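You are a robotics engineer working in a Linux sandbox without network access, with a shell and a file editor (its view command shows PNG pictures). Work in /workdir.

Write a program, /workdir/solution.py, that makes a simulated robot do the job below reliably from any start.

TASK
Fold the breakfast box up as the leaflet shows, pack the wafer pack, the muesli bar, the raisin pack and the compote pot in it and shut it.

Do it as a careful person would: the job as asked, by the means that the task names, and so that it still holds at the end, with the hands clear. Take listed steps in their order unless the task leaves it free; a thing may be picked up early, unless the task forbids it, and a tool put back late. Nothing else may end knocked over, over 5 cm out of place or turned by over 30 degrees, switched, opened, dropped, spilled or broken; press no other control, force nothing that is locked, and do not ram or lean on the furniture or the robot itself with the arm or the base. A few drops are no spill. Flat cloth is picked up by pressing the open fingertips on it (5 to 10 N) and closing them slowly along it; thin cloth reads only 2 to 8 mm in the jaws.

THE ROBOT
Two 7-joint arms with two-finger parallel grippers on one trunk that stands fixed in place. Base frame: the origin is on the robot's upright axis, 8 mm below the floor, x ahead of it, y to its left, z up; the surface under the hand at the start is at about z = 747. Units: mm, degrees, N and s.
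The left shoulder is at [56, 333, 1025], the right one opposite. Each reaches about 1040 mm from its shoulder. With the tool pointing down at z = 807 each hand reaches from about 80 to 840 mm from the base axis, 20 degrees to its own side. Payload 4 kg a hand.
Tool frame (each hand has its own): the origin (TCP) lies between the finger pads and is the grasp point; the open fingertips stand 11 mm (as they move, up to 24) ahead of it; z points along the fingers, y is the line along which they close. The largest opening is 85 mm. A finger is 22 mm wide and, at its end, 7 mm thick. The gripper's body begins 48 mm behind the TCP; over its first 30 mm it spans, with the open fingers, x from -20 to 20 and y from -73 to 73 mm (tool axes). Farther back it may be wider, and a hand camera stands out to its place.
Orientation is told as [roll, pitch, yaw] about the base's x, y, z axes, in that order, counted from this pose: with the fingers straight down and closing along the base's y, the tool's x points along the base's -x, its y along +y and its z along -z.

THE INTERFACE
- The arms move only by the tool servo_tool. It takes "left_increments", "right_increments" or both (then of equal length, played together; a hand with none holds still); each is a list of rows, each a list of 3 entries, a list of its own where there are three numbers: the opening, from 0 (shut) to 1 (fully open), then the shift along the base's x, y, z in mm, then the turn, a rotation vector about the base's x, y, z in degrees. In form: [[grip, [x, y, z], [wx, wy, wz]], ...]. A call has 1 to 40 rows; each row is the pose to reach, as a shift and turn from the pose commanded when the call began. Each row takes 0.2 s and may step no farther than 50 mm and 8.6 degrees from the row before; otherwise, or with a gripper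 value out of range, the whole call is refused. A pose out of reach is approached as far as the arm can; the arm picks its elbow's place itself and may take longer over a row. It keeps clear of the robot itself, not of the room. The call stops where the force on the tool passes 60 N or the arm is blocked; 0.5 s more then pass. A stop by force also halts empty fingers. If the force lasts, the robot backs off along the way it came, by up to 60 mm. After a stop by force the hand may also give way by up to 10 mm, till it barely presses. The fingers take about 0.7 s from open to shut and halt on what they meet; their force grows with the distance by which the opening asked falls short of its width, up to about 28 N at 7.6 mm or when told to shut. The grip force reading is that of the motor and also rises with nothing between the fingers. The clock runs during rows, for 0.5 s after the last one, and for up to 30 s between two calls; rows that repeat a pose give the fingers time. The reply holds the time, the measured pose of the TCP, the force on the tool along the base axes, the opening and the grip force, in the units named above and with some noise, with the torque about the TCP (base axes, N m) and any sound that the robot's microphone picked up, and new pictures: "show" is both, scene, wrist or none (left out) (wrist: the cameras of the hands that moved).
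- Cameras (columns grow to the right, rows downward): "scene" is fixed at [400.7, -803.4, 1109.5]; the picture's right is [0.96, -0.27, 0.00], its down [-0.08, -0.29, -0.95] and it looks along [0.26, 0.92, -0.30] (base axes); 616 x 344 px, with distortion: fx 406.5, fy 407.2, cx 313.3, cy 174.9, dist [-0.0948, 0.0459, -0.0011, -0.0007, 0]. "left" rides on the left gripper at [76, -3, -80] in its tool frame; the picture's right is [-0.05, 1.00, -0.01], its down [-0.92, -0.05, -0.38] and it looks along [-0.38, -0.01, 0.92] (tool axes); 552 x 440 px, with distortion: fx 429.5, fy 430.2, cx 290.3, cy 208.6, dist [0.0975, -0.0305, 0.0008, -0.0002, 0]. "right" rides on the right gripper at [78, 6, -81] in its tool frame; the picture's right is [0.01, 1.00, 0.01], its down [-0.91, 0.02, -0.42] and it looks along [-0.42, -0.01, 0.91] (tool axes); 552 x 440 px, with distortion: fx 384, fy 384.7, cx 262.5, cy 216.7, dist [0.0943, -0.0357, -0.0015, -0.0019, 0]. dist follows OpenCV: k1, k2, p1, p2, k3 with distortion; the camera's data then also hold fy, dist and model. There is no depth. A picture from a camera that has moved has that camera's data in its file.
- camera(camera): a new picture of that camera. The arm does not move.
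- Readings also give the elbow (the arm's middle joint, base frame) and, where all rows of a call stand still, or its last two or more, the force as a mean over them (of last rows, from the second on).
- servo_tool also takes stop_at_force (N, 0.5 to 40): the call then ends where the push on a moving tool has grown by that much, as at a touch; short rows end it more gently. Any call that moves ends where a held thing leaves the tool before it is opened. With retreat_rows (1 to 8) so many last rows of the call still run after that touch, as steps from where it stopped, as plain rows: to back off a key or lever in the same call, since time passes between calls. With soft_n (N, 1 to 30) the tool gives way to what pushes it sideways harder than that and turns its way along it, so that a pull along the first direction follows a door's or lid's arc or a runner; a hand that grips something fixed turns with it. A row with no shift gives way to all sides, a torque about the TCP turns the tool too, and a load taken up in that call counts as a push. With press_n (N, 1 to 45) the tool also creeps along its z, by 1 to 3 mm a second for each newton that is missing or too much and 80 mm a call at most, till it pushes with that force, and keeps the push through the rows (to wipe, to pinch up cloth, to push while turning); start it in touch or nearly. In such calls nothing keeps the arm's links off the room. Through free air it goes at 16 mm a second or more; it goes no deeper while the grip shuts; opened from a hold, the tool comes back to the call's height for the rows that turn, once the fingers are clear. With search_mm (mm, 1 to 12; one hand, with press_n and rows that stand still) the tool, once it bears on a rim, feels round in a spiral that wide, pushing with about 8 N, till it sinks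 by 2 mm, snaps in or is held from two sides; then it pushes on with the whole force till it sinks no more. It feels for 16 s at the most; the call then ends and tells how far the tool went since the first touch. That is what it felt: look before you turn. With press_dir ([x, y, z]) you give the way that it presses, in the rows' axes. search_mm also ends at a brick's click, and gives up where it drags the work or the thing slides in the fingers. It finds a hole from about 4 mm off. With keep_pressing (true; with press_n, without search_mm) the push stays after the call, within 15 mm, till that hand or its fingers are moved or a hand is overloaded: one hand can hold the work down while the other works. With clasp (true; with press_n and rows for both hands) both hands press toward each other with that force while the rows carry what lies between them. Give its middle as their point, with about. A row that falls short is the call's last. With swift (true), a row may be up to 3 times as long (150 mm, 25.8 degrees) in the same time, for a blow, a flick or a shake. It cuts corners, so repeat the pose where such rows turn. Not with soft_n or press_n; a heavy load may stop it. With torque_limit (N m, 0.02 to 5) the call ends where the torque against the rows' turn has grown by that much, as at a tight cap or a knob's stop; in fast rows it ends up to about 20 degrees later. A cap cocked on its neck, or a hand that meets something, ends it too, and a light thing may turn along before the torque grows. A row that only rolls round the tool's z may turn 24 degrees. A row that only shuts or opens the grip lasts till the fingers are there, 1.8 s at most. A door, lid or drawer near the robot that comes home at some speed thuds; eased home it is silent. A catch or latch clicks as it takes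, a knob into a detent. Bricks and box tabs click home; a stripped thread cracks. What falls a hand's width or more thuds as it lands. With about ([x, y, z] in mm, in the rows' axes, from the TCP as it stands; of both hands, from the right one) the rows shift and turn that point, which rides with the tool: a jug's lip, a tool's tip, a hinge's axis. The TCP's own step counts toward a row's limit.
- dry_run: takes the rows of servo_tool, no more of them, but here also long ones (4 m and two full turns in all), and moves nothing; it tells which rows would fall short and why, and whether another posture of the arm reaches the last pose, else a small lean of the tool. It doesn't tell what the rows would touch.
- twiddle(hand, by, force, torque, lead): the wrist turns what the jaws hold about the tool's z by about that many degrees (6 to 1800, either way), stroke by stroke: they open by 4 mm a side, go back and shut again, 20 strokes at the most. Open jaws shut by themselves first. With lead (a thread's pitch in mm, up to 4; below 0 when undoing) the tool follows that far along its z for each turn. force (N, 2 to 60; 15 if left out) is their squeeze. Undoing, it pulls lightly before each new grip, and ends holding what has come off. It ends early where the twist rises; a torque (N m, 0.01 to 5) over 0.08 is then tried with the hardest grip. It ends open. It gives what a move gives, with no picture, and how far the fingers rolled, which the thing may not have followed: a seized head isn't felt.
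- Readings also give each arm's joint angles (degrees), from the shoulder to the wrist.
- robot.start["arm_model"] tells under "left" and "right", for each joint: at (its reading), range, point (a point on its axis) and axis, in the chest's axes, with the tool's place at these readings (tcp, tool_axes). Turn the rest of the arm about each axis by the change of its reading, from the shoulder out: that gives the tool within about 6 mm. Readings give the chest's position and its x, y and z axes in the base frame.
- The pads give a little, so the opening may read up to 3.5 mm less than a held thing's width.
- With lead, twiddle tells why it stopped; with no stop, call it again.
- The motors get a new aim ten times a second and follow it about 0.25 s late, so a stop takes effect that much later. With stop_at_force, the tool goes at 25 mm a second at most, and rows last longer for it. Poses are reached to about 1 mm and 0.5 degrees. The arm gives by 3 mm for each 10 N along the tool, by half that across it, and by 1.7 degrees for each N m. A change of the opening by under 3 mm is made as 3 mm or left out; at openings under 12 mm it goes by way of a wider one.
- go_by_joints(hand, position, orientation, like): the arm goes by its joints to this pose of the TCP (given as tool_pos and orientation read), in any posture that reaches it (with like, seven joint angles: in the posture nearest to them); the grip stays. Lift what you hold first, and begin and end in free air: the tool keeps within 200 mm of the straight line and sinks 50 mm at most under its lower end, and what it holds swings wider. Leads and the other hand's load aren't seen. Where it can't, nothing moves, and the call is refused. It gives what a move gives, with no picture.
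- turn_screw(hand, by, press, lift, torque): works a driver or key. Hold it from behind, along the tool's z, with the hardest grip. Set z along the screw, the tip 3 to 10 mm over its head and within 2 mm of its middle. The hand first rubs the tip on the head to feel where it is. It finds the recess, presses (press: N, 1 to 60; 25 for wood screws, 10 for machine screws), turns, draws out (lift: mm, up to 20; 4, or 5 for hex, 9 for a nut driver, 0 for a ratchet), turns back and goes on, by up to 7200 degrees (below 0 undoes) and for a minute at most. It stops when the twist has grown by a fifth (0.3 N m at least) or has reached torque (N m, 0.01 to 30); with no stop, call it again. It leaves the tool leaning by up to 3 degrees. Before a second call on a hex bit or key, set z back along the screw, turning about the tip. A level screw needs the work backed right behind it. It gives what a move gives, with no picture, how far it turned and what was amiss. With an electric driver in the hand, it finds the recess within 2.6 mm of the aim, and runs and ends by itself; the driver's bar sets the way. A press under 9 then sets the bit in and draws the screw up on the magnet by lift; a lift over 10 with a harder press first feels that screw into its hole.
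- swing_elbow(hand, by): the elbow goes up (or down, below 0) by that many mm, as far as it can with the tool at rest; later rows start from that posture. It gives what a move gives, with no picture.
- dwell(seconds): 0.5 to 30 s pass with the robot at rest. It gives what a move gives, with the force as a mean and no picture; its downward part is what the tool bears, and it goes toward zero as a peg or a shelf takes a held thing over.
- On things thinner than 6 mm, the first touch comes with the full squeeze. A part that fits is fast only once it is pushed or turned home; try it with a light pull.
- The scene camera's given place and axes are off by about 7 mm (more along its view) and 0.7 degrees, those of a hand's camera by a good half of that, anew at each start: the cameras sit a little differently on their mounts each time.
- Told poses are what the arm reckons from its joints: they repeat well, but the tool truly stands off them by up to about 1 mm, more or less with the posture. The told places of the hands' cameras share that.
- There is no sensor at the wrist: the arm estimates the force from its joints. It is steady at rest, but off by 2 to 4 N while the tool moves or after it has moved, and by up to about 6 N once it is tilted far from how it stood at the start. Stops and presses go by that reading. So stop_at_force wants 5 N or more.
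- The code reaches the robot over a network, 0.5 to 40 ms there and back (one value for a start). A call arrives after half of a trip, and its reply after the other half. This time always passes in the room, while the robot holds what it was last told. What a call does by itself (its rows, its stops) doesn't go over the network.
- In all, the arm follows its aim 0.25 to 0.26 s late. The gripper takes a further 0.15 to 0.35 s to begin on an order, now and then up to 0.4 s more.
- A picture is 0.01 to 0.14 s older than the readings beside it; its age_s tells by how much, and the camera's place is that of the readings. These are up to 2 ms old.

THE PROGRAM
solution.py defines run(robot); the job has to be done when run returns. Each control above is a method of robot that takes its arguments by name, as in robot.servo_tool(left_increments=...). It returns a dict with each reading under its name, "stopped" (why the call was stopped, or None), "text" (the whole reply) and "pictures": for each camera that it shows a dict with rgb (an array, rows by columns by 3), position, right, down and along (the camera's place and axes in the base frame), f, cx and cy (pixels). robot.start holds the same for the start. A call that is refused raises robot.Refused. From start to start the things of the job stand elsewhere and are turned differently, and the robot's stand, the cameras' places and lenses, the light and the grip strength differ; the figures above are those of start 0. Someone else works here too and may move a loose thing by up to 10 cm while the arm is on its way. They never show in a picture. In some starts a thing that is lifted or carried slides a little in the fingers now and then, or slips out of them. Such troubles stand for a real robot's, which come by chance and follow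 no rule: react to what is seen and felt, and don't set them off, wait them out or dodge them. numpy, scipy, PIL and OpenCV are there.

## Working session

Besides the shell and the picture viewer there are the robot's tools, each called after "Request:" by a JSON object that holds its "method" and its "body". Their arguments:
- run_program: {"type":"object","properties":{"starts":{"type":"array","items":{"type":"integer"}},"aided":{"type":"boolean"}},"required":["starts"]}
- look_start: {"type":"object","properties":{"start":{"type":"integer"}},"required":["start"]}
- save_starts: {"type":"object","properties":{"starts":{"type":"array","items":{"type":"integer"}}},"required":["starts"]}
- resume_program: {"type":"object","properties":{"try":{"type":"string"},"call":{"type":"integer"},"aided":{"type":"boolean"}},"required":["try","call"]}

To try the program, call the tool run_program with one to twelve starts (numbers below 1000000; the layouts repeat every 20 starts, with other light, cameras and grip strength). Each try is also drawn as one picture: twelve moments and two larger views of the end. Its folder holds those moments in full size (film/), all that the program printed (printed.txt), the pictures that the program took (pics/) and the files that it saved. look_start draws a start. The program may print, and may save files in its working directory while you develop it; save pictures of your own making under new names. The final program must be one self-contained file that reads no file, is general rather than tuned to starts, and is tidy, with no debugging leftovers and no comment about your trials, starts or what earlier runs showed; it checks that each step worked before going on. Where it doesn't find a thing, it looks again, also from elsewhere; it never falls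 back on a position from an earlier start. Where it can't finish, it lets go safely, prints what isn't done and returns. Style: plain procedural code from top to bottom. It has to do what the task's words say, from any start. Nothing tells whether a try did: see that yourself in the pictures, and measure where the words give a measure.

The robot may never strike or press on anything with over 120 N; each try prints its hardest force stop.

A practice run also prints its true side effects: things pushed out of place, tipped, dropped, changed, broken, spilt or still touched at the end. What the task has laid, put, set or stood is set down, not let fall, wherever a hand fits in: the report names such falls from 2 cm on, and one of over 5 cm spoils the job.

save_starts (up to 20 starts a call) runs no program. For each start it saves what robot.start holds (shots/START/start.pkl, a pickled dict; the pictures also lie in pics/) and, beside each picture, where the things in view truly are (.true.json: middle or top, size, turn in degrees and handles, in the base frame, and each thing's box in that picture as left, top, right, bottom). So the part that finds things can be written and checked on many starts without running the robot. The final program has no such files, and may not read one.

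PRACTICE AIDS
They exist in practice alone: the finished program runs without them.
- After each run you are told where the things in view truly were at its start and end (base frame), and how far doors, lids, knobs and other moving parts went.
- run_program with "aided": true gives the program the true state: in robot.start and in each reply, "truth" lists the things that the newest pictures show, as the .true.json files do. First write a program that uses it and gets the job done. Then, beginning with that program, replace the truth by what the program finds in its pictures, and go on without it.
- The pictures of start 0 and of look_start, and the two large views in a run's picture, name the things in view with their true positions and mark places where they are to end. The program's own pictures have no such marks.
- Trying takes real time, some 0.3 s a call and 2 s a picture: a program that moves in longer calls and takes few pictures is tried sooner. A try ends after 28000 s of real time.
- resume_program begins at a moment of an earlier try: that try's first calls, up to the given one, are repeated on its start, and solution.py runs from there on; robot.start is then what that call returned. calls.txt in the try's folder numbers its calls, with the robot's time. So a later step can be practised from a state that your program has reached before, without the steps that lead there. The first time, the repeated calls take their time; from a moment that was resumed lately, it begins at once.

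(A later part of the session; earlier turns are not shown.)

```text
truly, at the start (base frame, mm): breakfast box middle [499.0, 10.0, 745.0], turned 148.0 degrees; wafer pack middle [441.0, 233.0, 755.0], turned 24.0 degrees; breakfast box inside top [498.0, 9.0, 746.0], turned 148.0 degrees; muesli bar middle [475.0, -463.0, 752.0], turned -77.0 degrees; raisin pack middle [720.0, 238.0, 754.0], turned 65.0 degrees; compote pot middle [324.0, -443.0, 754.0], turned 43.0 degrees; breakfast box right front ear middle [455.0, 171.0, 745.0], turned to -0.0 degrees (shut 90.0, open 0.0); breakfast box wall top middle [576.0, 131.0, 745.0], turned to -0.0 degrees (shut 90.0, open 0.0); breakfast box inner wall middle [591.0, 156.0, 745.0], turned to -0.0 degrees (shut 90.0, open 0.0); breakfast box front wall middle [560.0, 106.0, 745.0], turned to -0.0 degrees (shut 90.0, open 0.0); breakfast box left lid wing middle [474.0, -240.0, 745.0], turned to 0.0 degrees (shut 90.0, open 0.0); breakfast box right side middle [395.0, 76.0, 745.0], turned to 0.0 degrees (shut 90.0, open 0.0); breakfast box left back ear middle [543.0, -151.0, 745.0], turned to 0.0 degrees (shut 90.0, open 0.0); breakfast box lid middle [381.0, -177.0, 745.0], turned to 0.0 degrees (shut 90.0, open 0.0); breakfast box left front ear middle [663.0, 40.0, 745.0], turned to -0.0 degrees (shut 90.0, open 0.0); breakfast box lid flap middle [326.0, -264.0, 745.0], turned to 0.0 degrees (shut 90.0, open 0.0)
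truly, at the end (base frame, mm): breakfast box middle [443.0, 100.0, 745.0], turned -180.0 degrees; breakfast box wall top middle [442.0, 184.0, 798.0], turned to 89.4 degrees (shut 90.0, open 0.0); breakfast box front wall middle [442.0, 187.0, 771.0], turned to 89.5 degrees (shut 90.0, open 0.0); breakfast box left front ear middle [510.0, 184.0, 771.0], turned to 89.6 degrees (shut 90.0, open 0.0); breakfast box inner wall middle [442.0, 180.0, 772.0], turned to 89.9 degrees (shut 90.0, open 0.0); breakfast box lid flap middle [442.0, 176.0, 775.0], turned to 87.1 degrees (shut 90.0, open 0.0); breakfast box leaflet middle [785.0, -264.0, 876.0], turned -88.0 degrees
truly, parts that move: breakfast box right front ear turns from 90 (shut) to 0 (open) degrees: -0 at the start, -45.2 to 145 on the way, 89.6 at the end; breakfast box wall top turns from 90 (shut) to 0 (open) degrees: -0 at the start, -0.1 to 104.6 on the way, 89.4 at the end; breakfast box inner wall turns from 90 (shut) to 0 (open) degrees: -0 at the start, -0.2 to 105.5 on the way, 89.9 at the end; breakfast box front wall turns from 90 (shut) to 0 (open) degrees: -0 at the start, -0 to 91.1 on the way, 89.5 at the end; breakfast box left lid wing turns from 90 (shut) to 0 (open) degrees: 0 at the start, 0 to 168.9 on the way, 97.5 at the end; breakfast box right side turns from 90 (shut) to 0 (open) degrees: 0 at the start, 0 to 151.1 on the way, 89.3 at the end; breakfast box left back ear turns from 90 (shut) to 0 (open) degrees: 0 at the start, -28.3 to 146.7 on the way, 89.5 at the end; breakfast box lid turns from 90 (shut) to 0 (open) degrees: 0 at the start, -1.4 to 92.6 on the way, 92.6 at the end

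start 213: the program ran to its end; ended at 1105 s after 627 calls; force stops 0; side effects: none; picture: runs/068_start213/film.png
truly, at the start (base frame, mm): breakfast box middle [585.0, -25.0, 750.0], turned -151.0 degrees; wafer pack middle [500.0, 309.0, 760.0], turned 135.0 degrees; breakfast box inside top [585.0, -27.0, 751.0], turned -151.0 degrees; muesli bar middle [699.0, 400.0, 757.0], turned -57.0 degrees; raisin pack middle [934.0, -457.0, 759.0], turned -133.0 degrees; compote pot middle [528.0, -305.0, 761.0], turned -145.0 degrees; breakfast box inner wall middle [502.0, 126.0, 750.0], turned to -0.0 degrees (shut 90.0, open 0.0); breakfast box wall top middle [516.0, 100.0, 750.0], turned to -0.0 degrees (shut 90.0, open 0.0); breakfast box front wall middle [531.0, 74.0, 750.0], turned to -0.0 degrees (shut 90.0, open 0.0); breakfast box left front ear middle [639.0, 132.0, 750.0], turned to -0.0 degrees (shut 90.0, open 0.0); breakfast box right front ear middle [423.0, 15.0, 750.0], turned to -0.0 degrees (shut 90.0, open 0.0); breakfast box left side middle [693.0, 33.0, 750.0], turned to 0.0 degrees (shut 90.0, open 0.0); breakfast box right back ear middle [530.0, -183.0, 750.0], turned to 0.0 degrees (shut 90.0, open 0.0); breakfast box right side middle [476.0, -84.0, 750.0], turned to 0.0 degrees (shut 90.0, open 0.0); breakfast box right lid wing middle [593.0, -277.0, 750.0], turned to 0.0 degrees (shut 90.0, open 0.0); breakfast box back wall middle [639.0, -125.0, 750.0], turned to -0.0 degrees (shut 90.0, open 0.0)
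truly, at the end (base frame, mm): breakfast box middle [535.0, 94.0, 750.0], turned -176.0 degrees; breakfast box wall top middle [530.0, 177.0, 803.0], turned to 89.7 degrees (shut 90.0, open 0.0); breakfast box front wall middle [529.0, 181.0, 776.0], turned to 89.5 degrees (shut 90.0, open 0.0); breakfast box inner wall middle [530.0, 174.0, 777.0], turned to 89.5 degrees (shut 90.0, open 0.0); breakfast box lid flap middle [530.0, 169.0, 779.0], turned to 87.0 degrees (shut 90.0, open 0.0); short divider middle [703.0, -699.0, 772.0], turned 6.0 degrees; breakfast box left front ear middle [597.0, 182.0, 777.0], turned to 89.6 degrees (shut 90.0, open 0.0); long divider middle [707.0, -738.0, 772.0], turned 6.0 degrees
truly, parts that move: breakfast box inner wall turns from 90 (shut) to 0 (open) degrees: -0 at the start, -0 to 107.8 on the way, 89.5 at the end; breakfast box wall top turns from 90 (shut) to 0 (open) degrees: -0 at the start, -0.1 to 106.7 on the way, 89.7 at the end; breakfast box front wall turns from 90 (shut) to 0 (open) degrees: -0 at the start, -0 to 91.3 on the way, 89.5 at the end; breakfast box left front ear turns from 90 (shut) to 0 (open) degrees: -0 at the start, -28.7 to 147.1 on the way, 89.6 at the end; breakfast box right front ear turns from 90 (shut) to 0 (open) degrees: -0 at the start, -32.3 to 147.5 on the way, 89.6 at the end; breakfast box left side turns from 90 (shut) to 0 (open) degrees: 0 at the start, 0 to 147.2 on the way, 89.4 at the end; breakfast box right back ear turns from 90 (shut) to 0 (open) degrees: 0 at the start, -32.3 to 146.1 on the way, 89.5 at the end; breakfast box right side turns from 90 (shut) to 0 (open) degrees: 0 at the start, 0 to 148 on the way, 89.4 at the end

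start 214: the program ran to its end; ended at 1013 s after 570 calls; force stops 0; side effects: none; picture: runs/068_start214/film.png
truly, at the start (base frame, mm): breakfast box middle [625.0, 19.0, 741.0], turned 6.0 degrees; wafer pack middle [509.0, 422.0, 750.0], turned -103.0 degrees; breakfast box inside top [625.0, 21.0, 742.0], turned 6.0 degrees; muesli bar middle [788.0, 447.0, 749.0], turned -15.0 degrees; raisin pack middle [680.0, -413.0, 750.0], turned -67.0 degrees; compote pot middle [437.0, -31.0, 751.0], turned 27.0 degrees; breakfast box left front ear middle [515.0, -105.0, 741.0], turned to -0.0 degrees (shut 90.0, open 0.0); breakfast box wall top middle [640.0, -123.0, 741.0], turned to -0.0 degrees (shut 90.0, open 0.0); breakfast box inner wall middle [643.0, -152.0, 741.0], turned to -0.0 degrees (shut 90.0, open 0.0); breakfast box front wall middle [637.0, -93.0, 741.0], turned to -0.0 degrees (shut 90.0, open 0.0); breakfast box left side middle [503.0, 6.0, 741.0], turned to 0.0 degrees (shut 90.0, open 0.0); breakfast box left lid wing middle [489.0, 231.0, 741.0], turned to 0.0 degrees (shut 90.0, open 0.0); breakfast box lid flap middle [591.0, 342.0, 741.0], turned to 0.0 degrees (shut 90.0, open 0.0); breakfast box right front ear middle [759.0, -80.0, 741.0], turned to -0.0 degrees (shut 90.0, open 0.0); breakfast box lid middle [602.0, 239.0, 741.0], turned to 0.0 degrees (shut 90.0, open 0.0); breakfast box left back ear middle [491.0, 118.0, 741.0], turned to 0.0 degrees (shut 90.0, open 0.0)
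truly, at the end (base frame, mm): breakfast box middle [494.0, -107.0, 741.0], turned -1.0 degrees; short divider middle [602.0, -618.0, 762.0], turned 0.0 degrees; long divider middle [602.0, -655.0, 762.0], turned 0.0 degrees; short divider middle [602.0, -693.0, 762.0], turned 0.0 degrees; breakfast box wall top middle [492.0, -190.0, 794.0], turned to 86.2 degrees (shut 90.0, open 0.0); divider holder middle [602.0, -693.0, 747.0], turned -90.0 degrees; long divider middle [603.0, -730.0, 762.0], turned 0.0 degrees; breakfast box front wall middle [491.0, -194.0, 767.0], turned to 89.5 degrees (shut 90.0, open 0.0); breakfast box inner wall middle [492.0, -187.0, 768.0], turned to 93.0 degrees (shut 90.0, open 0.0); breakfast box right front ear middle [559.0, -192.0, 768.0], turned to 89.6 degrees (shut 90.0, open 0.0); short divider middle [603.0, -768.0, 762.0], turned 0.0 degrees
truly, parts that move: breakfast box left front ear turns from 90 (shut) to 0 (open) degrees: -0 at the start, -41.9 to 146.5 on the way, 89.6 at the end; breakfast box wall top turns from 90 (shut) to 0 (open) degrees: -0 at the start, -0.1 to 102.2 on the way, 86.2 at the end; breakfast box inner wall turns from 90 (shut) to 0 (open) degrees: -0 at the start, -0 to 107.7 on the way, 93 at the end; breakfast box front wall turns from 90 (shut) to 0 (open) degrees: -0 at the start, -0 to 90.5 on the way, 89.5 at the end; breakfast box left side turns from 90 (shut) to 0 (open) degrees: 0 at the start, 0 to 150.3 on the way, 89.3 at the end; breakfast box left lid wing turns from 90 (shut) to 0 (open) degrees: 0 at the start, 0 to 164.6 on the way, 95.2 at the end; breakfast box lid flap turns from 90 (shut) to 0 (open) degrees: 0 at the start, 0 to 110.1 on the way, 87.1 at the end; breakfast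 box right front ear turns from 90 (shut) to 0 (open) degrees: -0 at the start, -31.7 to 146.2 on the way, 89.6 at the end

start 215: the program ran to its end; ended at 1073 s after 586 calls; force stops 0; side effects: none; picture: runs/068_start215/film.png
truly, at the start (base frame, mm): breakfast box middle [673.0, 116.0, 732.0], turned 130.0 degrees; wafer pack middle [554.0, 357.0, 742.0], turned 101.0 degrees; breakfast box inside top [672.0, 115.0, 734.0], turned 130.0 degrees; muesli bar middle [666.0, 335.0, 741.0], turned -139.0 degrees; raisin pack middle [744.0, -443.0, 741.0], turned 76.0 degrees; compote pot middle [489.0, -300.0, 744.0], turned -87.0 degrees; breakfast box right back ear middle [508.0, 139.0, 732.0], turned to 0.0 degrees (shut 90.0, open 0.0); breakfast box right side middle [594.0, 211.0, 732.0], turned to 0.0 degrees (shut 90.0, open 0.0); breakfast box right lid wing middle [428.0, 59.0, 732.0], turned to 0.0 degrees (shut 90.0, open 0.0); breakfast box right front ear middle [681.0, 282.0, 732.0], turned to -0.0 degrees (shut 90.0, open 0.0); breakfast box back wall middle [586.0, 44.0, 732.0], turned to -0.0 degrees (shut 90.0, open 0.0); breakfast box lid flap middle [423.0, -91.0, 732.0], turned to 0.0 degrees (shut 90.0, open 0.0); breakfast box lid middle [503.0, -25.0, 732.0], turned to 0.0 degrees (shut 90.0, open 0.0); breakfast box left lid wing middle [572.0, -114.0, 732.0], turned to 0.0 degrees (shut 90.0, open 0.0); breakfast box front wall middle [760.0, 188.0, 732.0], turned to -0.0 degrees (shut 90.0, open 0.0); breakfast box wall top middle [783.0, 207.0, 732.0], turned to -0.0 degrees (shut 90.0, open 0.0)
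truly, at the end (base frame, mm): breakfast box middle [539.0, 102.0, 732.0], turned -179.0 degrees; short divider middle [553.0, -679.0, 757.0], turned -7.0 degrees; long divider middle [548.0, -721.0, 757.0], turned -7.0 degrees; breakfast box wall top middle [538.0, 186.0, 785.0], turned to 90.2 degrees (shut 90.0, open 0.0); short divider middle [543.0, -763.0, 757.0], turned -7.0 degrees; breakfast box front wall middle [538.0, 189.0, 759.0], turned to 89.5 degrees (shut 90.0, open 0.0); divider holder middle [543.0, -763.0, 739.0], turned -97.0 degrees; breakfast box inner wall middle [538.0, 182.0, 759.0], turned to 89.0 degrees (shut 90.0, open 0.0); breakfast box lid flap middle [538.0, 178.0, 761.0], turned to 86.8 degrees (shut 90.0, open 0.0)
truly, parts that move: breakfast box right back ear turns from 90 (shut) to 0 (open) degrees: 0 at the start, -34.4 to 146.2 on the way, 89.5 at the end; breakfast box right side turns from 90 (shut) to 0 (open) degrees: 0 at the start, 0 to 148.5 on the way, 89.4 at the end; breakfast box right lid wing turns from 90 (shut) to 0 (open) degrees: 0 at the start, 0 to 166.2 on the way, 96.1 at the end; breakfast box right front ear turns from 90 (shut) to 0 (open) degrees: -0 at the start, -34.5 to 145.6 on the way, 89.6 at the end; breakfast box back wall turns from 90 (shut) to 0 (open) degrees: -0 at the start, -0.1 to 90.5 on the way, 87.9 at the end; breakfast box lid flap turns from 90 (shut) to 0 (open) degrees: 0 at the start, 0 to 120.1 on the way, 86.8 at the end; breakfast box lid turns from 90 (shut) to 0 (open) degrees: 0 at the start, -1.5 to 93 on the way, 93 at the end; breakfast box left lid wing turns from 90 (shut) to 0 (open) degrees: 0 at the start, 0 to 168.5 on the way, 97.4 at the end

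start 216: the program ran to its end; ended at 1074 s after 608 calls; force stops 0; side effects: none; picture: runs/068_start216/film.png
truly, at the start (base frame, mm): breakfast box middle [491.0, -156.0, 737.0], turned 28.0 degrees; wafer pack middle [521.0, 221.0, 747.0], turned 79.0 degrees; breakfast box inside top [490.0, -155.0, 739.0], turned 28.0 degrees; muesli bar middle [444.0, 237.0, 745.0], turned 83.0 degrees; raisin pack middle [497.0, -434.0, 746.0], turned -145.0 degrees; compote pot middle [344.0, -370.0, 748.0], turned 0.0 degrees; breakfast box left front ear middle [434.0, -313.0, 737.0], turned to -0.0 degrees (shut 90.0, open 0.0); breakfast box inner wall middle [571.0, -309.0, 737.0], turned to -0.0 degrees (shut 90.0, open 0.0); breakfast box wall top middle [557.0, -283.0, 737.0], turned to -0.0 degrees (shut 90.0, open 0.0); breakfast box front wall middle [543.0, -257.0, 737.0], turned to -0.0 degrees (shut 90.0, open 0.0); breakfast box right lid wing middle [487.0, 95.0, 737.0], turned to 0.0 degrees (shut 90.0, open 0.0); breakfast box lid middle [388.0, 40.0, 737.0], turned to -0.0 degrees (shut 90.0, open 0.0); breakfast box left side middle [382.0, -213.0, 737.0], turned to 0.0 degrees (shut 90.0, open 0.0); breakfast box lid flap middle [341.0, 132.0, 737.0], turned to 0.0 degrees (shut 90.0, open 0.0); short divider middle [539.0, -639.0, 761.0], turned -3.0 degrees; breakfast box right back ear middle [548.0, 0.0, 737.0], turned to 0.0 degrees (shut 90.0, open 0.0)
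truly, at the end (base frame, mm): breakfast box middle [461.0, -106.0, 737.0], turned 2.0 degrees; short divider middle [539.0, -639.0, 761.0], turned -3.0 degrees; long divider middle [536.0, -680.0, 761.0], turned -3.0 degrees; short divider middle [534.0, -722.0, 761.0], turned -3.0 degrees; divider holder middle [534.0, -722.0, 744.0], turned -93.0 degrees; breakfast box wall top middle [463.0, -190.0, 790.0], turned to 87.7 degrees (shut 90.0, open 0.0); long divider middle [532.0, -764.0, 761.0], turned -3.0 degrees; breakfast box front wall middle [463.0, -193.0, 764.0], turned to 89.5 degrees (shut 90.0, open 0.0); breakfast box inner wall middle [463.0, -186.0, 764.0], turned to 91.5 degrees (shut 90.0, open 0.0); breakfast box right front ear middle [530.0, -188.0, 764.0], turned to 89.6 degrees (shut 90.0, open 0.0); short divider middle [530.0, -806.0, 761.0], turned -3.0 degrees
truly, parts that move: breakfast box left front ear turns from 90 (shut) to 0 (open) degrees: -0 at the start, -44.3 to 145.9 on the way, 89.6 at the end; breakfast box inner wall turns from 90 (shut) to 0 (open) degrees: -0 at the start, -0 to 108.7 on the way, 91.5 at the end; breakfast box wall top turns from 90 (shut) to 0 (open) degrees: -0 at the start, -0.1 to 105.5 on the way, 87.7 at the end; breakfast box front wall turns from 90 (shut) to 0 (open) degrees: -0 at the start, -0 to 91.1 on the way, 89.5 at the end; breakfast box right lid wing turns from 90 (shut) to 0 (open) degrees: 0 at the start, 0 to 168.2 on the way, 96.9 at the end; breakfast box lid turns from 90 (shut) to 0 (open) degrees: -0 at the start, -0 to 92.7 on the way, 92.7 at the end; breakfast box left side turns from 90 (shut) to 0 (open) degrees: 0 at the start, 0 to 150.9 on the way, 89.1 at the end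; breakfast box lid flap turns from 90 (shut) to 0 (open) degrees: 0 at the start, 0 to 116.7 on the way, 87 at the end

start 217: the program ran to its end; ended at 1017 s after 576 calls; force stops 0; side effects: none; picture: runs/068_start217/film.png
truly, at the start (base frame, mm): breakfast box middle [605.0, -75.0, 746.0], turned 171.0 degrees; wafer pack middle [728.0, 220.0, 756.0], turned 166.0 degrees; breakfast box inside top [604.0, -77.0, 748.0], turned 171.0 degrees; muesli bar middle [592.0, 304.0, 754.0], turned 50.0 degrees; raisin pack middle [509.0, -491.0, 754.0], turned 155.0 degrees; compote pot middle [685.0, -435.0, 757.0], turned 136.0 degrees; breakfast box right front ear middle [501.0, 55.0, 746.0], turned to -0.0 degrees (shut 90.0, open 0.0); breakfast box inner wall middle [632.0, 95.0, 746.0], turned to -0.0 degrees (shut 90.0, open 0.0); breakfast box wall top middle [628.0, 66.0, 746.0], turned to -0.0 degrees (shut 90.0, open 0.0); breakfast box front wall middle [623.0, 37.0, 746.0], turned to -0.0 degrees (shut 90.0, open 0.0); breakfast box right lid wing middle [458.0, -279.0, 746.0], turned to 0.0 degrees (shut 90.0, open 0.0); breakfast box right side middle [483.0, -56.0, 746.0], turned to 0.0 degrees (shut 90.0, open 0.0); breakfast box lid middle [569.0, -294.0, 746.0], turned to 0.0 degrees (shut 90.0, open 0.0); breakfast box right back ear middle [465.0, -167.0, 746.0], turned to 0.0 degrees (shut 90.0, open 0.0); breakfast box lid flap middle [553.0, -396.0, 746.0], turned to 0.0 degrees (shut 90.0, open 0.0); breakfast box left front ear middle [744.0, 16.0, 746.0], turned to -0.0 degrees (shut 90.0, open 0.0)
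truly, at the end (base frame, mm): breakfast box middle [536.0, 106.0, 746.0], turned -178.0 degrees; breakfast box wall top middle [534.0, 189.0, 799.0], turned to 87.9 degrees (shut 90.0, open 0.0); breakfast box front wall middle [533.0, 193.0, 773.0], turned to 89.5 degrees (shut 90.0, open 0.0); breakfast box inner wall middle [534.0, 186.0, 773.0], turned to 91.3 degrees (shut 90.0, open 0.0); breakfast box lid flap middle [534.0, 181.0, 776.0], turned to 86.9 degrees (shut 90.0, open 0.0); short divider middle [552.0, -790.0, 769.0], turned -7.0 degrees
truly, parts that move: breakfast box right front ear turns from 90 (shut) to 0 (open) degrees: -0 at the start, -31.4 to 147.1 on the way, 89.6 at the end; breakfast box inner wall turns from 90 (shut) to 0 (open) degrees: -0 at the start, -0 to 99.7 on the way, 91.3 at the end; breakfast box wall top turns from 90 (shut) to 0 (open) degrees: -0 at the start, -0.2 to 102.6 on the way, 87.9 at the end; breakfast box front wall turns from 90 (shut) to 0 (open) degrees: -0 at the start, -0 to 91.1 on the way, 89.5 at the end; breakfast box right lid wing turns from 90 (shut) to 0 (open) degrees: 0 at the start, 0 to 164.8 on the way, 95 at the end; breakfast box right side turns from 90 (shut) to 0 (open) degrees: 0 at the start, 0 to 147.8 on the way, 89.4 at the end; breakfast box lid turns from 90 (shut) to 0 (open) degrees: 0 at the start, 0 to 92.9 on the way, 92.9 at the end; breakfast box right back ear turns from 90 (shut) to 0 (open) degrees: 0 at the start, -31.3 to 147.8 on the way, 89.5 at the end

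start 218: the program ran to its end; ended at 1041 s after 588 calls; force stops 0; side effects: none; picture: runs/068_start218/film.png
truly, at the start (base frame, mm): breakfast box middle [518.0, 2.0, 737.0], turned -156.0 degrees; wafer pack middle [515.0, 346.0, 747.0], turned 79.0 degrees; breakfast box inside top [519.0, 0.0, 739.0], turned -156.0 degrees; muesli bar middle [676.0, 288.0, 745.0], turned 130.0 degrees; raisin pack middle [570.0, -390.0, 746.0], turned -51.0 degrees; compote pot middle [491.0, -400.0, 748.0], turned -36.0 degrees; breakfast box left front ear middle [584.0, 155.0, 737.0], turned to -0.0 degrees (shut 90.0, open 0.0); breakfast box front wall middle [471.0, 105.0, 737.0], turned to -0.0 degrees (shut 90.0, open 0.0); breakfast box wall top middle [459.0, 132.0, 737.0], turned to -0.0 degrees (shut 90.0, open 0.0); breakfast box inner wall middle [447.0, 159.0, 737.0], turned to -0.0 degrees (shut 90.0, open 0.0); breakfast box left side middle [630.0, 53.0, 737.0], turned to 0.0 degrees (shut 90.0, open 0.0); breakfast box right front ear middle [360.0, 53.0, 737.0], turned to -0.0 degrees (shut 90.0, open 0.0); breakfast box right lid wing middle [508.0, -249.0, 737.0], turned to 0.0 degrees (shut 90.0, open 0.0); breakfast box right back ear middle [453.0, -152.0, 737.0], turned to 0.0 degrees (shut 90.0, open 0.0); breakfast box right side middle [406.0, -49.0, 737.0], turned to 0.0 degrees (shut 90.0, open 0.0); breakfast box lid middle [610.0, -200.0, 737.0], turned to 0.0 degrees (shut 90.0, open 0.0)
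truly, at the end (base frame, mm): breakfast box middle [462.0, 96.0, 737.0], turned -176.0 degrees; short divider middle [579.0, -659.0, 762.0], turned 1.0 degrees; long divider middle [580.0, -701.0, 762.0], turned 1.0 degrees; breakfast box wall top middle [457.0, 179.0, 791.0], turned to 88.2 degrees (shut 90.0, open 0.0); breakfast box front wall middle [457.0, 182.0, 764.0], turned to 89.5 degrees (shut 90.0, open 0.0); divider holder middle [581.0, -744.0, 745.0], turned -89.0 degrees; breakfast box left front ear middle [525.0, 183.0, 764.0], turned to 89.6 degrees (shut 90.0, open 0.0); breakfast box inner wall middle [457.0, 175.0, 765.0], turned to 91.0 degrees (shut 90.0, open 0.0); breakfast box lid flap middle [458.0, 171.0, 767.0], turned to 86.9 degrees (shut 90.0, open 0.0)
truly, parts that move: breakfast box left front ear turns from 90 (shut) to 0 (open) degrees: -0 at the start, -36.7 to 149.1 on the way, 89.6 at the end; breakfast box front wall turns from 90 (shut) to 0 (open) degrees: -0 at the start, -0 to 90.8 on the way, 89.5 at the end; breakfast box wall top turns from 90 (shut) to 0 (open) degrees: -0 at the start, -0.1 to 105 on the way, 88.2 at the end; breakfast box inner wall turns from 90 (shut) to 0 (open) degrees: -0 at the start, -0 to 108.8 on the way, 91 at the end; breakfast box left side turns from 90 (shut) to 0 (open) degrees: 0 at the start, 0 to 149.1 on the way, 89.4 at the end; breakfast box right front ear turns from 90 (shut) to 0 (open) degrees: -0 at the start, -40.4 to 145.9 on the way, 89.6 at the end; breakfast box right lid wing turns from 90 (shut) to 0 (open) degrees: 0 at the start, 0 to 166.3 on the way, 95.9 at the end; breakfast box right back ear turns from 90 (shut) to 0 (open) degrees: 0 at the start, -40.3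 to 145.7 on the way, 89.5 at the end

start 219: the program ran to its end; ended at 1079 s after 617 calls; force stops 0; side effects: none; picture: runs/068_start219/film.png
truly, at the start (base frame, mm): breakfast box middle [547.0, 88.0, 739.0], turned 154.0 degrees; wafer pack middle [617.0, 370.0, 749.0], turned -118.0 degrees; breakfast box inside top [546.0, 86.0, 741.0], turned 154.0 degrees; muesli bar middle [519.0, 426.0, 747.0], turned -151.0 degrees; raisin pack middle [514.0, -483.0, 749.0], turned 138.0 degrees; compote pot middle [653.0, -235.0, 750.0], turned 94.0 degrees; breakfast box right front ear middle [485.0, 243.0, 739.0], turned to -0.0 degrees (shut 90.0, open 0.0); breakfast box right side middle [436.0, 141.0, 739.0], turned to 0.0 degrees (shut 90.0, open 0.0); breakfast box front wall middle [596.0, 190.0, 739.0], turned to -0.0 degrees (shut 90.0, open 0.0); breakfast box wall top middle [609.0, 217.0, 739.0], turned to -0.0 degrees (shut 90.0, open 0.0); breakfast box inner wall middle [622.0, 244.0, 739.0], turned to -0.0 degrees (shut 90.0, open 0.0); breakfast box lid middle [451.0, -111.0, 739.0], turned to 0.0 degrees (shut 90.0, open 0.0); breakfast box back wall middle [498.0, -14.0, 739.0], turned to -0.0 degrees (shut 90.0, open 0.0); breakfast box right lid wing middle [348.0, -66.0, 739.0], turned to 0.0 degrees (shut 90.0, open 0.0); breakfast box lid flap middle [406.0, -205.0, 739.0], turned to 0.0 degrees (shut 90.0, open 0.0); breakfast box left lid wing middle [551.0, -163.0, 739.0], turned to 0.0 degrees (shut 90.0, open 0.0)
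truly, at the end (base frame, mm): breakfast box middle [467.0, 104.0, 739.0], turned -179.0 degrees; short divider middle [517.0, -670.0, 761.0], turned 1.0 degrees; long divider middle [517.0, -710.0, 761.0], turned 1.0 degrees; breakfast box wall top middle [465.0, 188.0, 792.0], turned to 88.9 degrees (shut 90.0, open 0.0); short divider middle [518.0, -749.0, 761.0], turned 1.0 degrees; divider holder middle [518.0, -749.0, 746.0], turned -89.0 degrees; breakfast box front wall middle [465.0, 191.0, 766.0], turned to 89.5 degrees (shut 90.0, open 0.0); breakfast box inner wall middle [465.0, 184.0, 766.0], turned to 90.3 degrees (shut 90.0, open 0.0); breakfast box lid flap middle [465.0, 179.0, 768.0], turned to 86.6 degrees (shut 90.0, open 0.0)
truly, parts that move: breakfast box right front ear turns from 90 (shut) to 0 (open) degrees: -0 at the start, -27.9 to 146.8 on the way, 89.6 at the end; breakfast box right side turns from 90 (shut) to 0 (open) degrees: 0 at the start, 0 to 146.9 on the way, 90 at the end; breakfast box front wall turns from 90 (shut) to 0 (open) degrees: -0 at the start, -0 to 90.5 on the way, 89.5 at the end; breakfast box wall top turns from 90 (shut) to 0 (open) degrees: -0 at the start, -0.1 to 104.8 on the way, 88.9 at the end; breakfast box inner wall turns from 90 (shut) to 0 (open) degrees: -0 at the start, -0 to 101.9 on the way, 90.3 at the end; breakfast box lid turns from 90 (shut) to 0 (open) degrees: 0 at the start, -1.3 to 93.2 on the way, 93.2 at the end; breakfast box back wall turns from 90 (shut) to 0 (open) degrees: -0 at the start, -0 to 90.5 on the way, 87.7 at the end; breakfast box right lid wing turns from 90 (shut) to 0 (open) degrees: 0 at the start, 0 to 165.7 on the way, 95.8 at the end

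start 232: the program ran to its end; ended at 954 s after 533 calls; force stops 0; side effects: none; picture: runs/068_start232/film.png
truly, at the start (base frame, mm): breakfast box middle [499.0, 10.0, 745.0], turned 148.0 degrees; wafer pack middle [441.0, 233.0, 755.0], turned 24.0 degrees; breakfast box inside top [498.0, 9.0, 746.0], turned 148.0 degrees; muesli bar middle [475.0, -463.0, 752.0], turned -77.0 degrees; raisin pack middle [720.0, 238.0, 754.0], turned 65.0 degrees; compote pot middle [324.0, -443.0, 754.0], turned 43.0 degrees; breakfast box right front ear middle [455.0, 171.0, 745.0], turned to -0.0 degrees (shut 90.0, open 0.0); breakfast box wall top middle [576.0, 131.0, 745.0], turned to -0.0 degrees (shut 90.0, open 0.0); breakfast box inner wall middle [591.0, 156.0, 745.0], turned to -0.0 degrees (shut 90.0, open 0.0); breakfast box left lid wing middle [474.0, -240.0, 745.0], turned to 0.0 degrees (shut 90.0, open 0.0); breakfast box front wall middle [560.0, 106.0, 745.0], turned to -0.0 degrees (shut 90.0, open 0.0); breakfast box leaflet middle [785.0, -264.0, 876.0], turned -88.0 degrees; breakfast box left back ear middle [543.0, -151.0, 745.0], turned to 0.0 degrees (shut 90.0, open 0.0); breakfast box right side middle [395.0, 76.0, 745.0], turned to 0.0 degrees (shut 90.0, open 0.0); breakfast box lid middle [381.0, -177.0, 745.0], turned to 0.0 degrees (shut 90.0, open 0.0); breakfast box left front ear middle [663.0, 40.0, 745.0], turned to -0.0 degrees (shut 90.0, open 0.0)
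truly, at the end (base frame, mm): breakfast box middle [434.0, 101.0, 745.0], turned -179.0 degrees; breakfast box wall top middle [433.0, 184.0, 798.0], turned to 88.5 degrees (shut 90.0, open 0.0); breakfast box front wall middle [433.0, 188.0, 771.0], turned to 89.5 degrees (shut 90.0, open 0.0); breakfast box inner wall middle [434.0, 181.0, 772.0], turned to 90.8 degrees (shut 90.0, open 0.0); breakfast box lid flap middle [434.0, 176.0, 774.0], turned to 87.1 degrees (shut 90.0, open 0.0); short divider middle [393.0, -806.0, 765.0], turned -6.0 degrees; breakfast box leaflet middle [785.0, -264.0, 876.0], turned -88.0 degrees
truly, parts that move: breakfast box right front ear turns from 90 (shut) to 0 (open) degrees: -0 at the start, -45.4 to 147.1 on the way, 89.6 at the end; breakfast box wall top turns from 90 (shut) to 0 (open) degrees: -0 at the start, -0.1 to 105.5 on the way, 88.5 at the end; breakfast box inner wall turns from 90 (shut) to 0 (open) degrees: -0 at the start, -0.4 to 108.5 on the way, 90.8 at the end; breakfast box left lid wing turns from 90 (shut) to 0 (open) degrees: 0 at the start, 0 to 169.6 on the way, 98 at the end; breakfast box front wall turns from 90 (shut) to 0 (open) degrees: -0 at the start, -0 to 90.4 on the way, 89.5 at the end; breakfast box left back ear turns from 90 (shut) to 0 (open) degrees: 0 at the start, -27.9 to 148.7 on the way, 89.5 at the end; breakfast box right side turns from 90 (shut) to 0 (open) degrees: 0 at the start, 0 to 151.2 on the way, 89.4 at the end; breakfast box lid turns from 90 (shut) to 0 (open) degrees: 0 at the start, -1.5 to 92.7 on the way, 92.7 at the end
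```

```bash
cd /workdir && ./R | cut -c1-190
```

```text
068_start200 shut_lid c512 t=934 w(-57,1) m(62,1) r(6,-48) c(4,17) picks6 finds0 minq0.77 A 85,82,81,81,84,80,24,50,96,93,38,40 shutq
068_start210 shut_lid c621 t=1080 w(-53,-1) m(63,-1) r(9,-47) c(8,20) picks7 finds1 minq0.82 A 86,86,84,84,87,82,23,49,97,96,39,38 shutq
068_start211 shut_lid c541 t=972 w(-51,-1) m(64,-1) r(12,-48) c(12,17) picks6 finds0 minq0.81 A 85,84,82,82,86,81,25,50,96,96,39,38 shutq
068_start212 shut_lid c538 t=976 w(-50,-1) m(64,-2) r(10,-46) c(11,19) picks5 finds0 minq0.90 A 84,86,82,85,84,83,25,52,97,98,39,39 shutq
    !! slide_blank:17 right hand out of reach, (row 8: joint 4 at its end ; short by 39.0 mm and 0.0 degrees)
    !! slide_blank:19 right hand out of reach, (row 1: joint 4 at its end ; short by 4.0 mm and 1.0 degrees)
068_start213 shut_lid c627 t=1105 w(-56,2) m(61,0) r(4,-49) c(3,19) picks8 finds0 minq0.83 A 85,82,84,83,85,81,25,51,97,96,40,40 shutq
    !! look_at_box:16<slide_blank:9 right hand out of reach, (row 1: joint 4 at its end ; short by 17.0 mm and 2.0 degrees)
    !! set_down:7<pack:11 stopped in row 7 (right hand): the force 
068_start214 shut_lid c570 t=1013 w(-55,1) m(62,1) r(7,-49) c(7,19) picks6 finds0 minq0.80 A 85,80,84,85,87,82,24,49,100,92,37,36 shutq
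    !! set_down:7<park:12 stopped in row 7 (right hand): the force 
    !! set_down:7<pack:11 stopped in row 7 (right hand): the force 
068_start215 shut_lid c586 t=1073 w(-53,-2) m(60,-3) r(8,-47) c(7,18) picks7 finds0 minq0.73 A 86,83,83,83,86,84,25,52,96,97,40,39 shutq
    !! set_down:7<park:12 stopped in row 7 (right hand): the force 
    !! set_down:7<pack:11 stopped in row 7 (right hand): the force 
068_start216 shut_lid c608 t=1074 w(-54,0) m(59,0) r(5,-49) c(5,19) picks7 finds0 minq0.89 A 85,87,81,81,85,82,23,50,97,97,44,42 shutq
    !! set_down:7<pack:11 stopped in row 7 (right hand): the force 
068_start217 shut_lid c576 t=1017 w(-56,-1) m(62,0) r(6,-46) c(7,19) picks6 finds0 minq0.81 A 84,83,84,83,86,82,23,49,97,97,40,39 shutq
068_start218 shut_lid c588 t=1041 w(-53,-2) m(61,-2) r(6,-48) c(6,18) picks8 finds0 minq0.89 A 85,85,83,81,86,85,24,50,99,97,41,39 shutq
068_start219 shut_lid c617 t=1079 w(-57,4) m(60,3) r(6,-45) c(6,20) picks7 finds0 minq0.62 A 87,84,82,84,85,80,24,59,97,95,39,38 shutq
    !! set_down:7<park:12 stopped in row 7 (right hand): the force 
    !! set_down:7<pack:11 stopped in row 7 (right hand): the force 
068_start232 shut_lid c533 t=954 w(-52,1) m(64,-0) r(12,-46) c(11,21) picks5 finds1 minq0.90 A 86,87,84,86,85,80,24,49,98,97,39,38 shutq
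    !! slide_blank:17 right hand out of reach, (row 1: joint 4 at its end ; short by 30.0 mm and 1.0 degrees)
    !! slide_blank:19 right hand out of reach, (row 2: joint 4 at its end ; short by 6.0 mm and 1.0 degrees)
    !! pick_up:18<pack:4 stopped in row 6 (left hand): the force 
```

```bash
cd /workdir && grep -B9 -A14 '^!! pick_up' runs/068_start232/log.txt | cut -c1-170; echo; grep -B8 -A10 'find_food' runs/068_start210/log.txt | cut -c1-170 | head -40
```

```text
f see_packed:3<shove:4 c415 muesli q=1.01 [500, 97, 90, 96, 29] uv[64.1, -0.4] err [0.2, 1.7] w-0.7
m look_at_box:16<see_packed:2 c416 t=753 l[31.2, 118.3, 283.4] F[0, -1, -1] o85.1 g0
b look_at_box:18<see_packed:2 c417 q=0.97 [436.1, 96.5, 360.5] box[-1.1, -0.5, 0.2] 0.5
f see_packed:3<shove:4 c417 wafer  q=1.20 [384, 97, 90, 106, 47] uv[-51.8, 0.9] err [1.3, 0.9] w-0.7
m stand_back:3<pack:3 c418 t=756 l[26.8, 388.4, 288.8] F[0, 0, 0] o85.1 g0 r[18.7, -582.1, 289.0] F[0, -2, 0] o85.1 g0
m pass_over:9<pick_up:6 c419 t=761 l[286.1, 138.2, 87.1] F[0, -1, 0] o85.1 g0
f pick_up:8<pack:4 c420 raisin q=1.14 [719, 238, 65, 65, 44] uv[283.9, 139.5] err [-1.2, 0.4] w-1.0
m pick_up:17<pack:4 c421 t=763 l[283.7, 138.9, 36.3] F[0, 0, -1] o60.1 g0
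m pick_up:18<pack:4 c422 t=764 l[283.9, 138.8, 20.4] F[-1, -1, 2] o60.1 g0
!! pick_up:18<pack:4 stopped in row 6 (left hand): the force on the tool changed by as much as was asked; the commanded pose now lies on the row's line, as far along as t
m release:2<pick_up:24 c423 t=766 l[283.6, 138.8, 22.5] F[0, -1, 0] o69.3 g0
m release:4<pick_up:24 c424 t=768 l[283.5, 139.4, 92.5] F[1, -2, -1] o69.3 g0
m stand_back:3<find_food:2 c425 t=772 l[28.1, 389.1, 288.7] F[0, -1, 0] o84.8 g0 r[18.7, -582.0, 289.0] F[0, -3, 1] o85.1 g0
m close_up:5<find_food:7 c426 t=774 l[167.4, 180.1, 262.5] F[1, -1, -1] o84.8 g0
f spot_food:2<close_up:6 c427 raisin q=1.12 [746, 188, 66, 66, 45] uv[310.7, 88.9] err [-0.0, 1.0] w-0.4
m stand_back:3<close_up:7 c428 t=777 l[27.7, 389.5, 287.8] F[1, -1, 0] o84.8 g0
m pass_over:9<pick_up:6 c429 t=782 l[309.8, 88.4, 88.4] F[1, -1, -1] o84.8 g0
f pick_up:8<pack:4 c430 raisin q=1.12 [744, 187, 66, 65, 44] uv[308.7, 88.1] err [-2.0, 0.2] w-1.0
m pick_up:17<pack:4 c431 t=783 l[308.6, 89.1, 38.1] F[1, -1, 0] o61.1 g0
m pick_up:18<pack:4 c432 t=785 l[308.0, 89.2, 9.8] F[0, -1, 1] o61.1 g0
m squeeze:8<pick_up:19 c433 t=787 l[308.2, 89.6, 7.7] F[0, -1, 1] o50.2 g0
m squeeze:9<pick_up:19 c434 t=789 l[308.3, 89.7, 6.9] F[0, -1, 1] o45.9 g0
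m squeeze:8<pick_up:19 c435 t=791 l[309.0, 89.5, 8.0] F[1, -1, 1] o50.2 g0
m squeeze:9<pick_up:19 c436 t=793 l[309.1, 89.6, 7.3] F[1, -1, 1] o45.9 g0

m stand_back:3<survey:25 c35 t=76 r[-1.9, -467.9, 289.0] F[2, 0, 0] o85.3 g0
b survey:28 c35 q=0.99 [464.0, -17.9, -0.2] box[1.0, -0.1, 0.0] 0.2
f spot_food:2<survey:32 c35 wafer  q=1.13 [353, 320, 92, 107, 48] uv[-112.5, 337.5] err [0.8, -1.0] w1.0
f spot_food:2<survey:32 c35 wafer  q=1.13 [353, 320, 92, 107, 48] uv[-112.5, 337.5] err [0.8, -1.0] w1.0
f spot_food:2<survey:32 c35 muesli q=0.62 [636, 261, 2, 96, 29] uv[171.3, 279.4] err [-1.6, -1.2] w-0.7
f spot_food:2<survey:32 c35 muesli q=0.62 [636, 261, 2, 96, 29] uv[171.3, 279.4] err [-1.6, -1.2] w-0.7
f spot_food:2<survey:32 c35 compot q=1.19 [463, -475, 0, 50, 50] uv[1.0, -457.3] err [0.2, 0.8] w0.1
f spot_food:2<survey:32 c35 raisin q=1.16 [282, -213, 233, 65, 44] uv[-181.3, -196.0] err [-0.0, 0.8] w-0.0
m stand_back:3<find_food:2 c36 t=84 l[-6.4, 504.5, 289.2] F[-1, 0, -3] o85.3 g0 r[-2.1, -467.7, 289.2] F[1, 0, 0] o85.3 g0
m stand_back:3<look_round:3 c37 t=85 l[-6.4, 504.5, 289.1] F[-1, 0, -3] o85.3 g0 r[-2.1, -467.7, 289.2] F[1, 0, 0] o85.3 g0
m look_round:5<find_food:12 c38 t=86 l[109.7, 500.5, 405.1] F[1, -1, -2] o85.3 g0 r[92.2, -499.7, 406.5] F[-1, 0, -2] o85.3 g0
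m look_round:5<find_food:12 c41 t=90 l[112.2, 207.0, 449.5] F[1, 1, -3] o85.3 g0 r[91.4, -211.5, 440.6] F[0, 0, -3] o85.3 g0
m look_round:5<find_food:12 c44 t=91 l[114.3, 208.3, 444.8] F[2, 2, 0] o85.3 g0 r[92.6, -211.1, 450.2] F[0, 1, 0] o85.3 g0
m stand_back:3<look_round:7 c47 t=94 l[-5.2, 503.7, 290.2] F[0, 1, -2] o85.3 g0 r[-2.1, -467.3, 289.2] F[2, 0, 1] o85.3 g0
f spot_food:2<find_food:12 c47 muesli q=0.66 [638, 262, 2, 96, 29] uv[172.5, 280.6] err [-0.4, -0.0] w-0.7
m close_up:5<find_food:7 c48 t=98 l[126.0, 255.1, 283.7] F[1, -1, -2] o85.3 g0
f spot_food:2<close_up:6 c49 muesli q=0.69 [638, 262, 2, 96, 29] uv[172.5, 280.6] err [-0.4, -0.0] w-0.7
m close_up:5<find_food:7 c50 t=101 l[74.6, 205.0, 261.2] F[3, 1, -2] o85.3 g0
f spot_food:2<close_up:6 c51 muesli q=1.07 [638, 262, 2, 96, 29] uv[172.5, 280.6] err [-0.4, -0.0] w-0.7
f spot_food:2<close_up:6 c51 muesli q=1.07 [638, 262, 2, 96, 29] uv[172.5, 280.6] err [-0.4, -0.0] w-0.7
m stand_back:3<close_up:7 c52 t=106 l[-5.9, 503.5, 290.3] F[2, 1, -2] o85.3 g0
j unwind:4<stand_back:6 c53 left [-48.6, 21.3, -39.0, 84.9, 13.2, 78.5, 9.0] > [-7.1, 17.3, 19.8, 86.4, -6.0, 77.4, 27.5] None
== survey c54 t=110
m pass_over:9<pick_up:6 c55 t=116 l[-112.3, 336.8, 86.8] F[-2, 0, -2] o85.3 g0
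f pick_up:8<park:3 c56 wafer  q=1.21 [354, 320, 93, 103, 46] uv[-111.7, 337.5] err [1.6, -1.0] w-1.0
m pick_up:17<park:3 c57 t=118 l[-111.7, 337.0, 37.0] F[-1, 1, 0] o64.5 g0
m pick_up:18<park:3 c58 t=119 l[-111.6, 337.3, 9.9] F[0, 3, -1] o64.5 g0
m squeeze:8<pick_up:19 c59 t=121 l[-111.5, 337.3, 7.2] F[0, 3, -1] o52.5 g0
```

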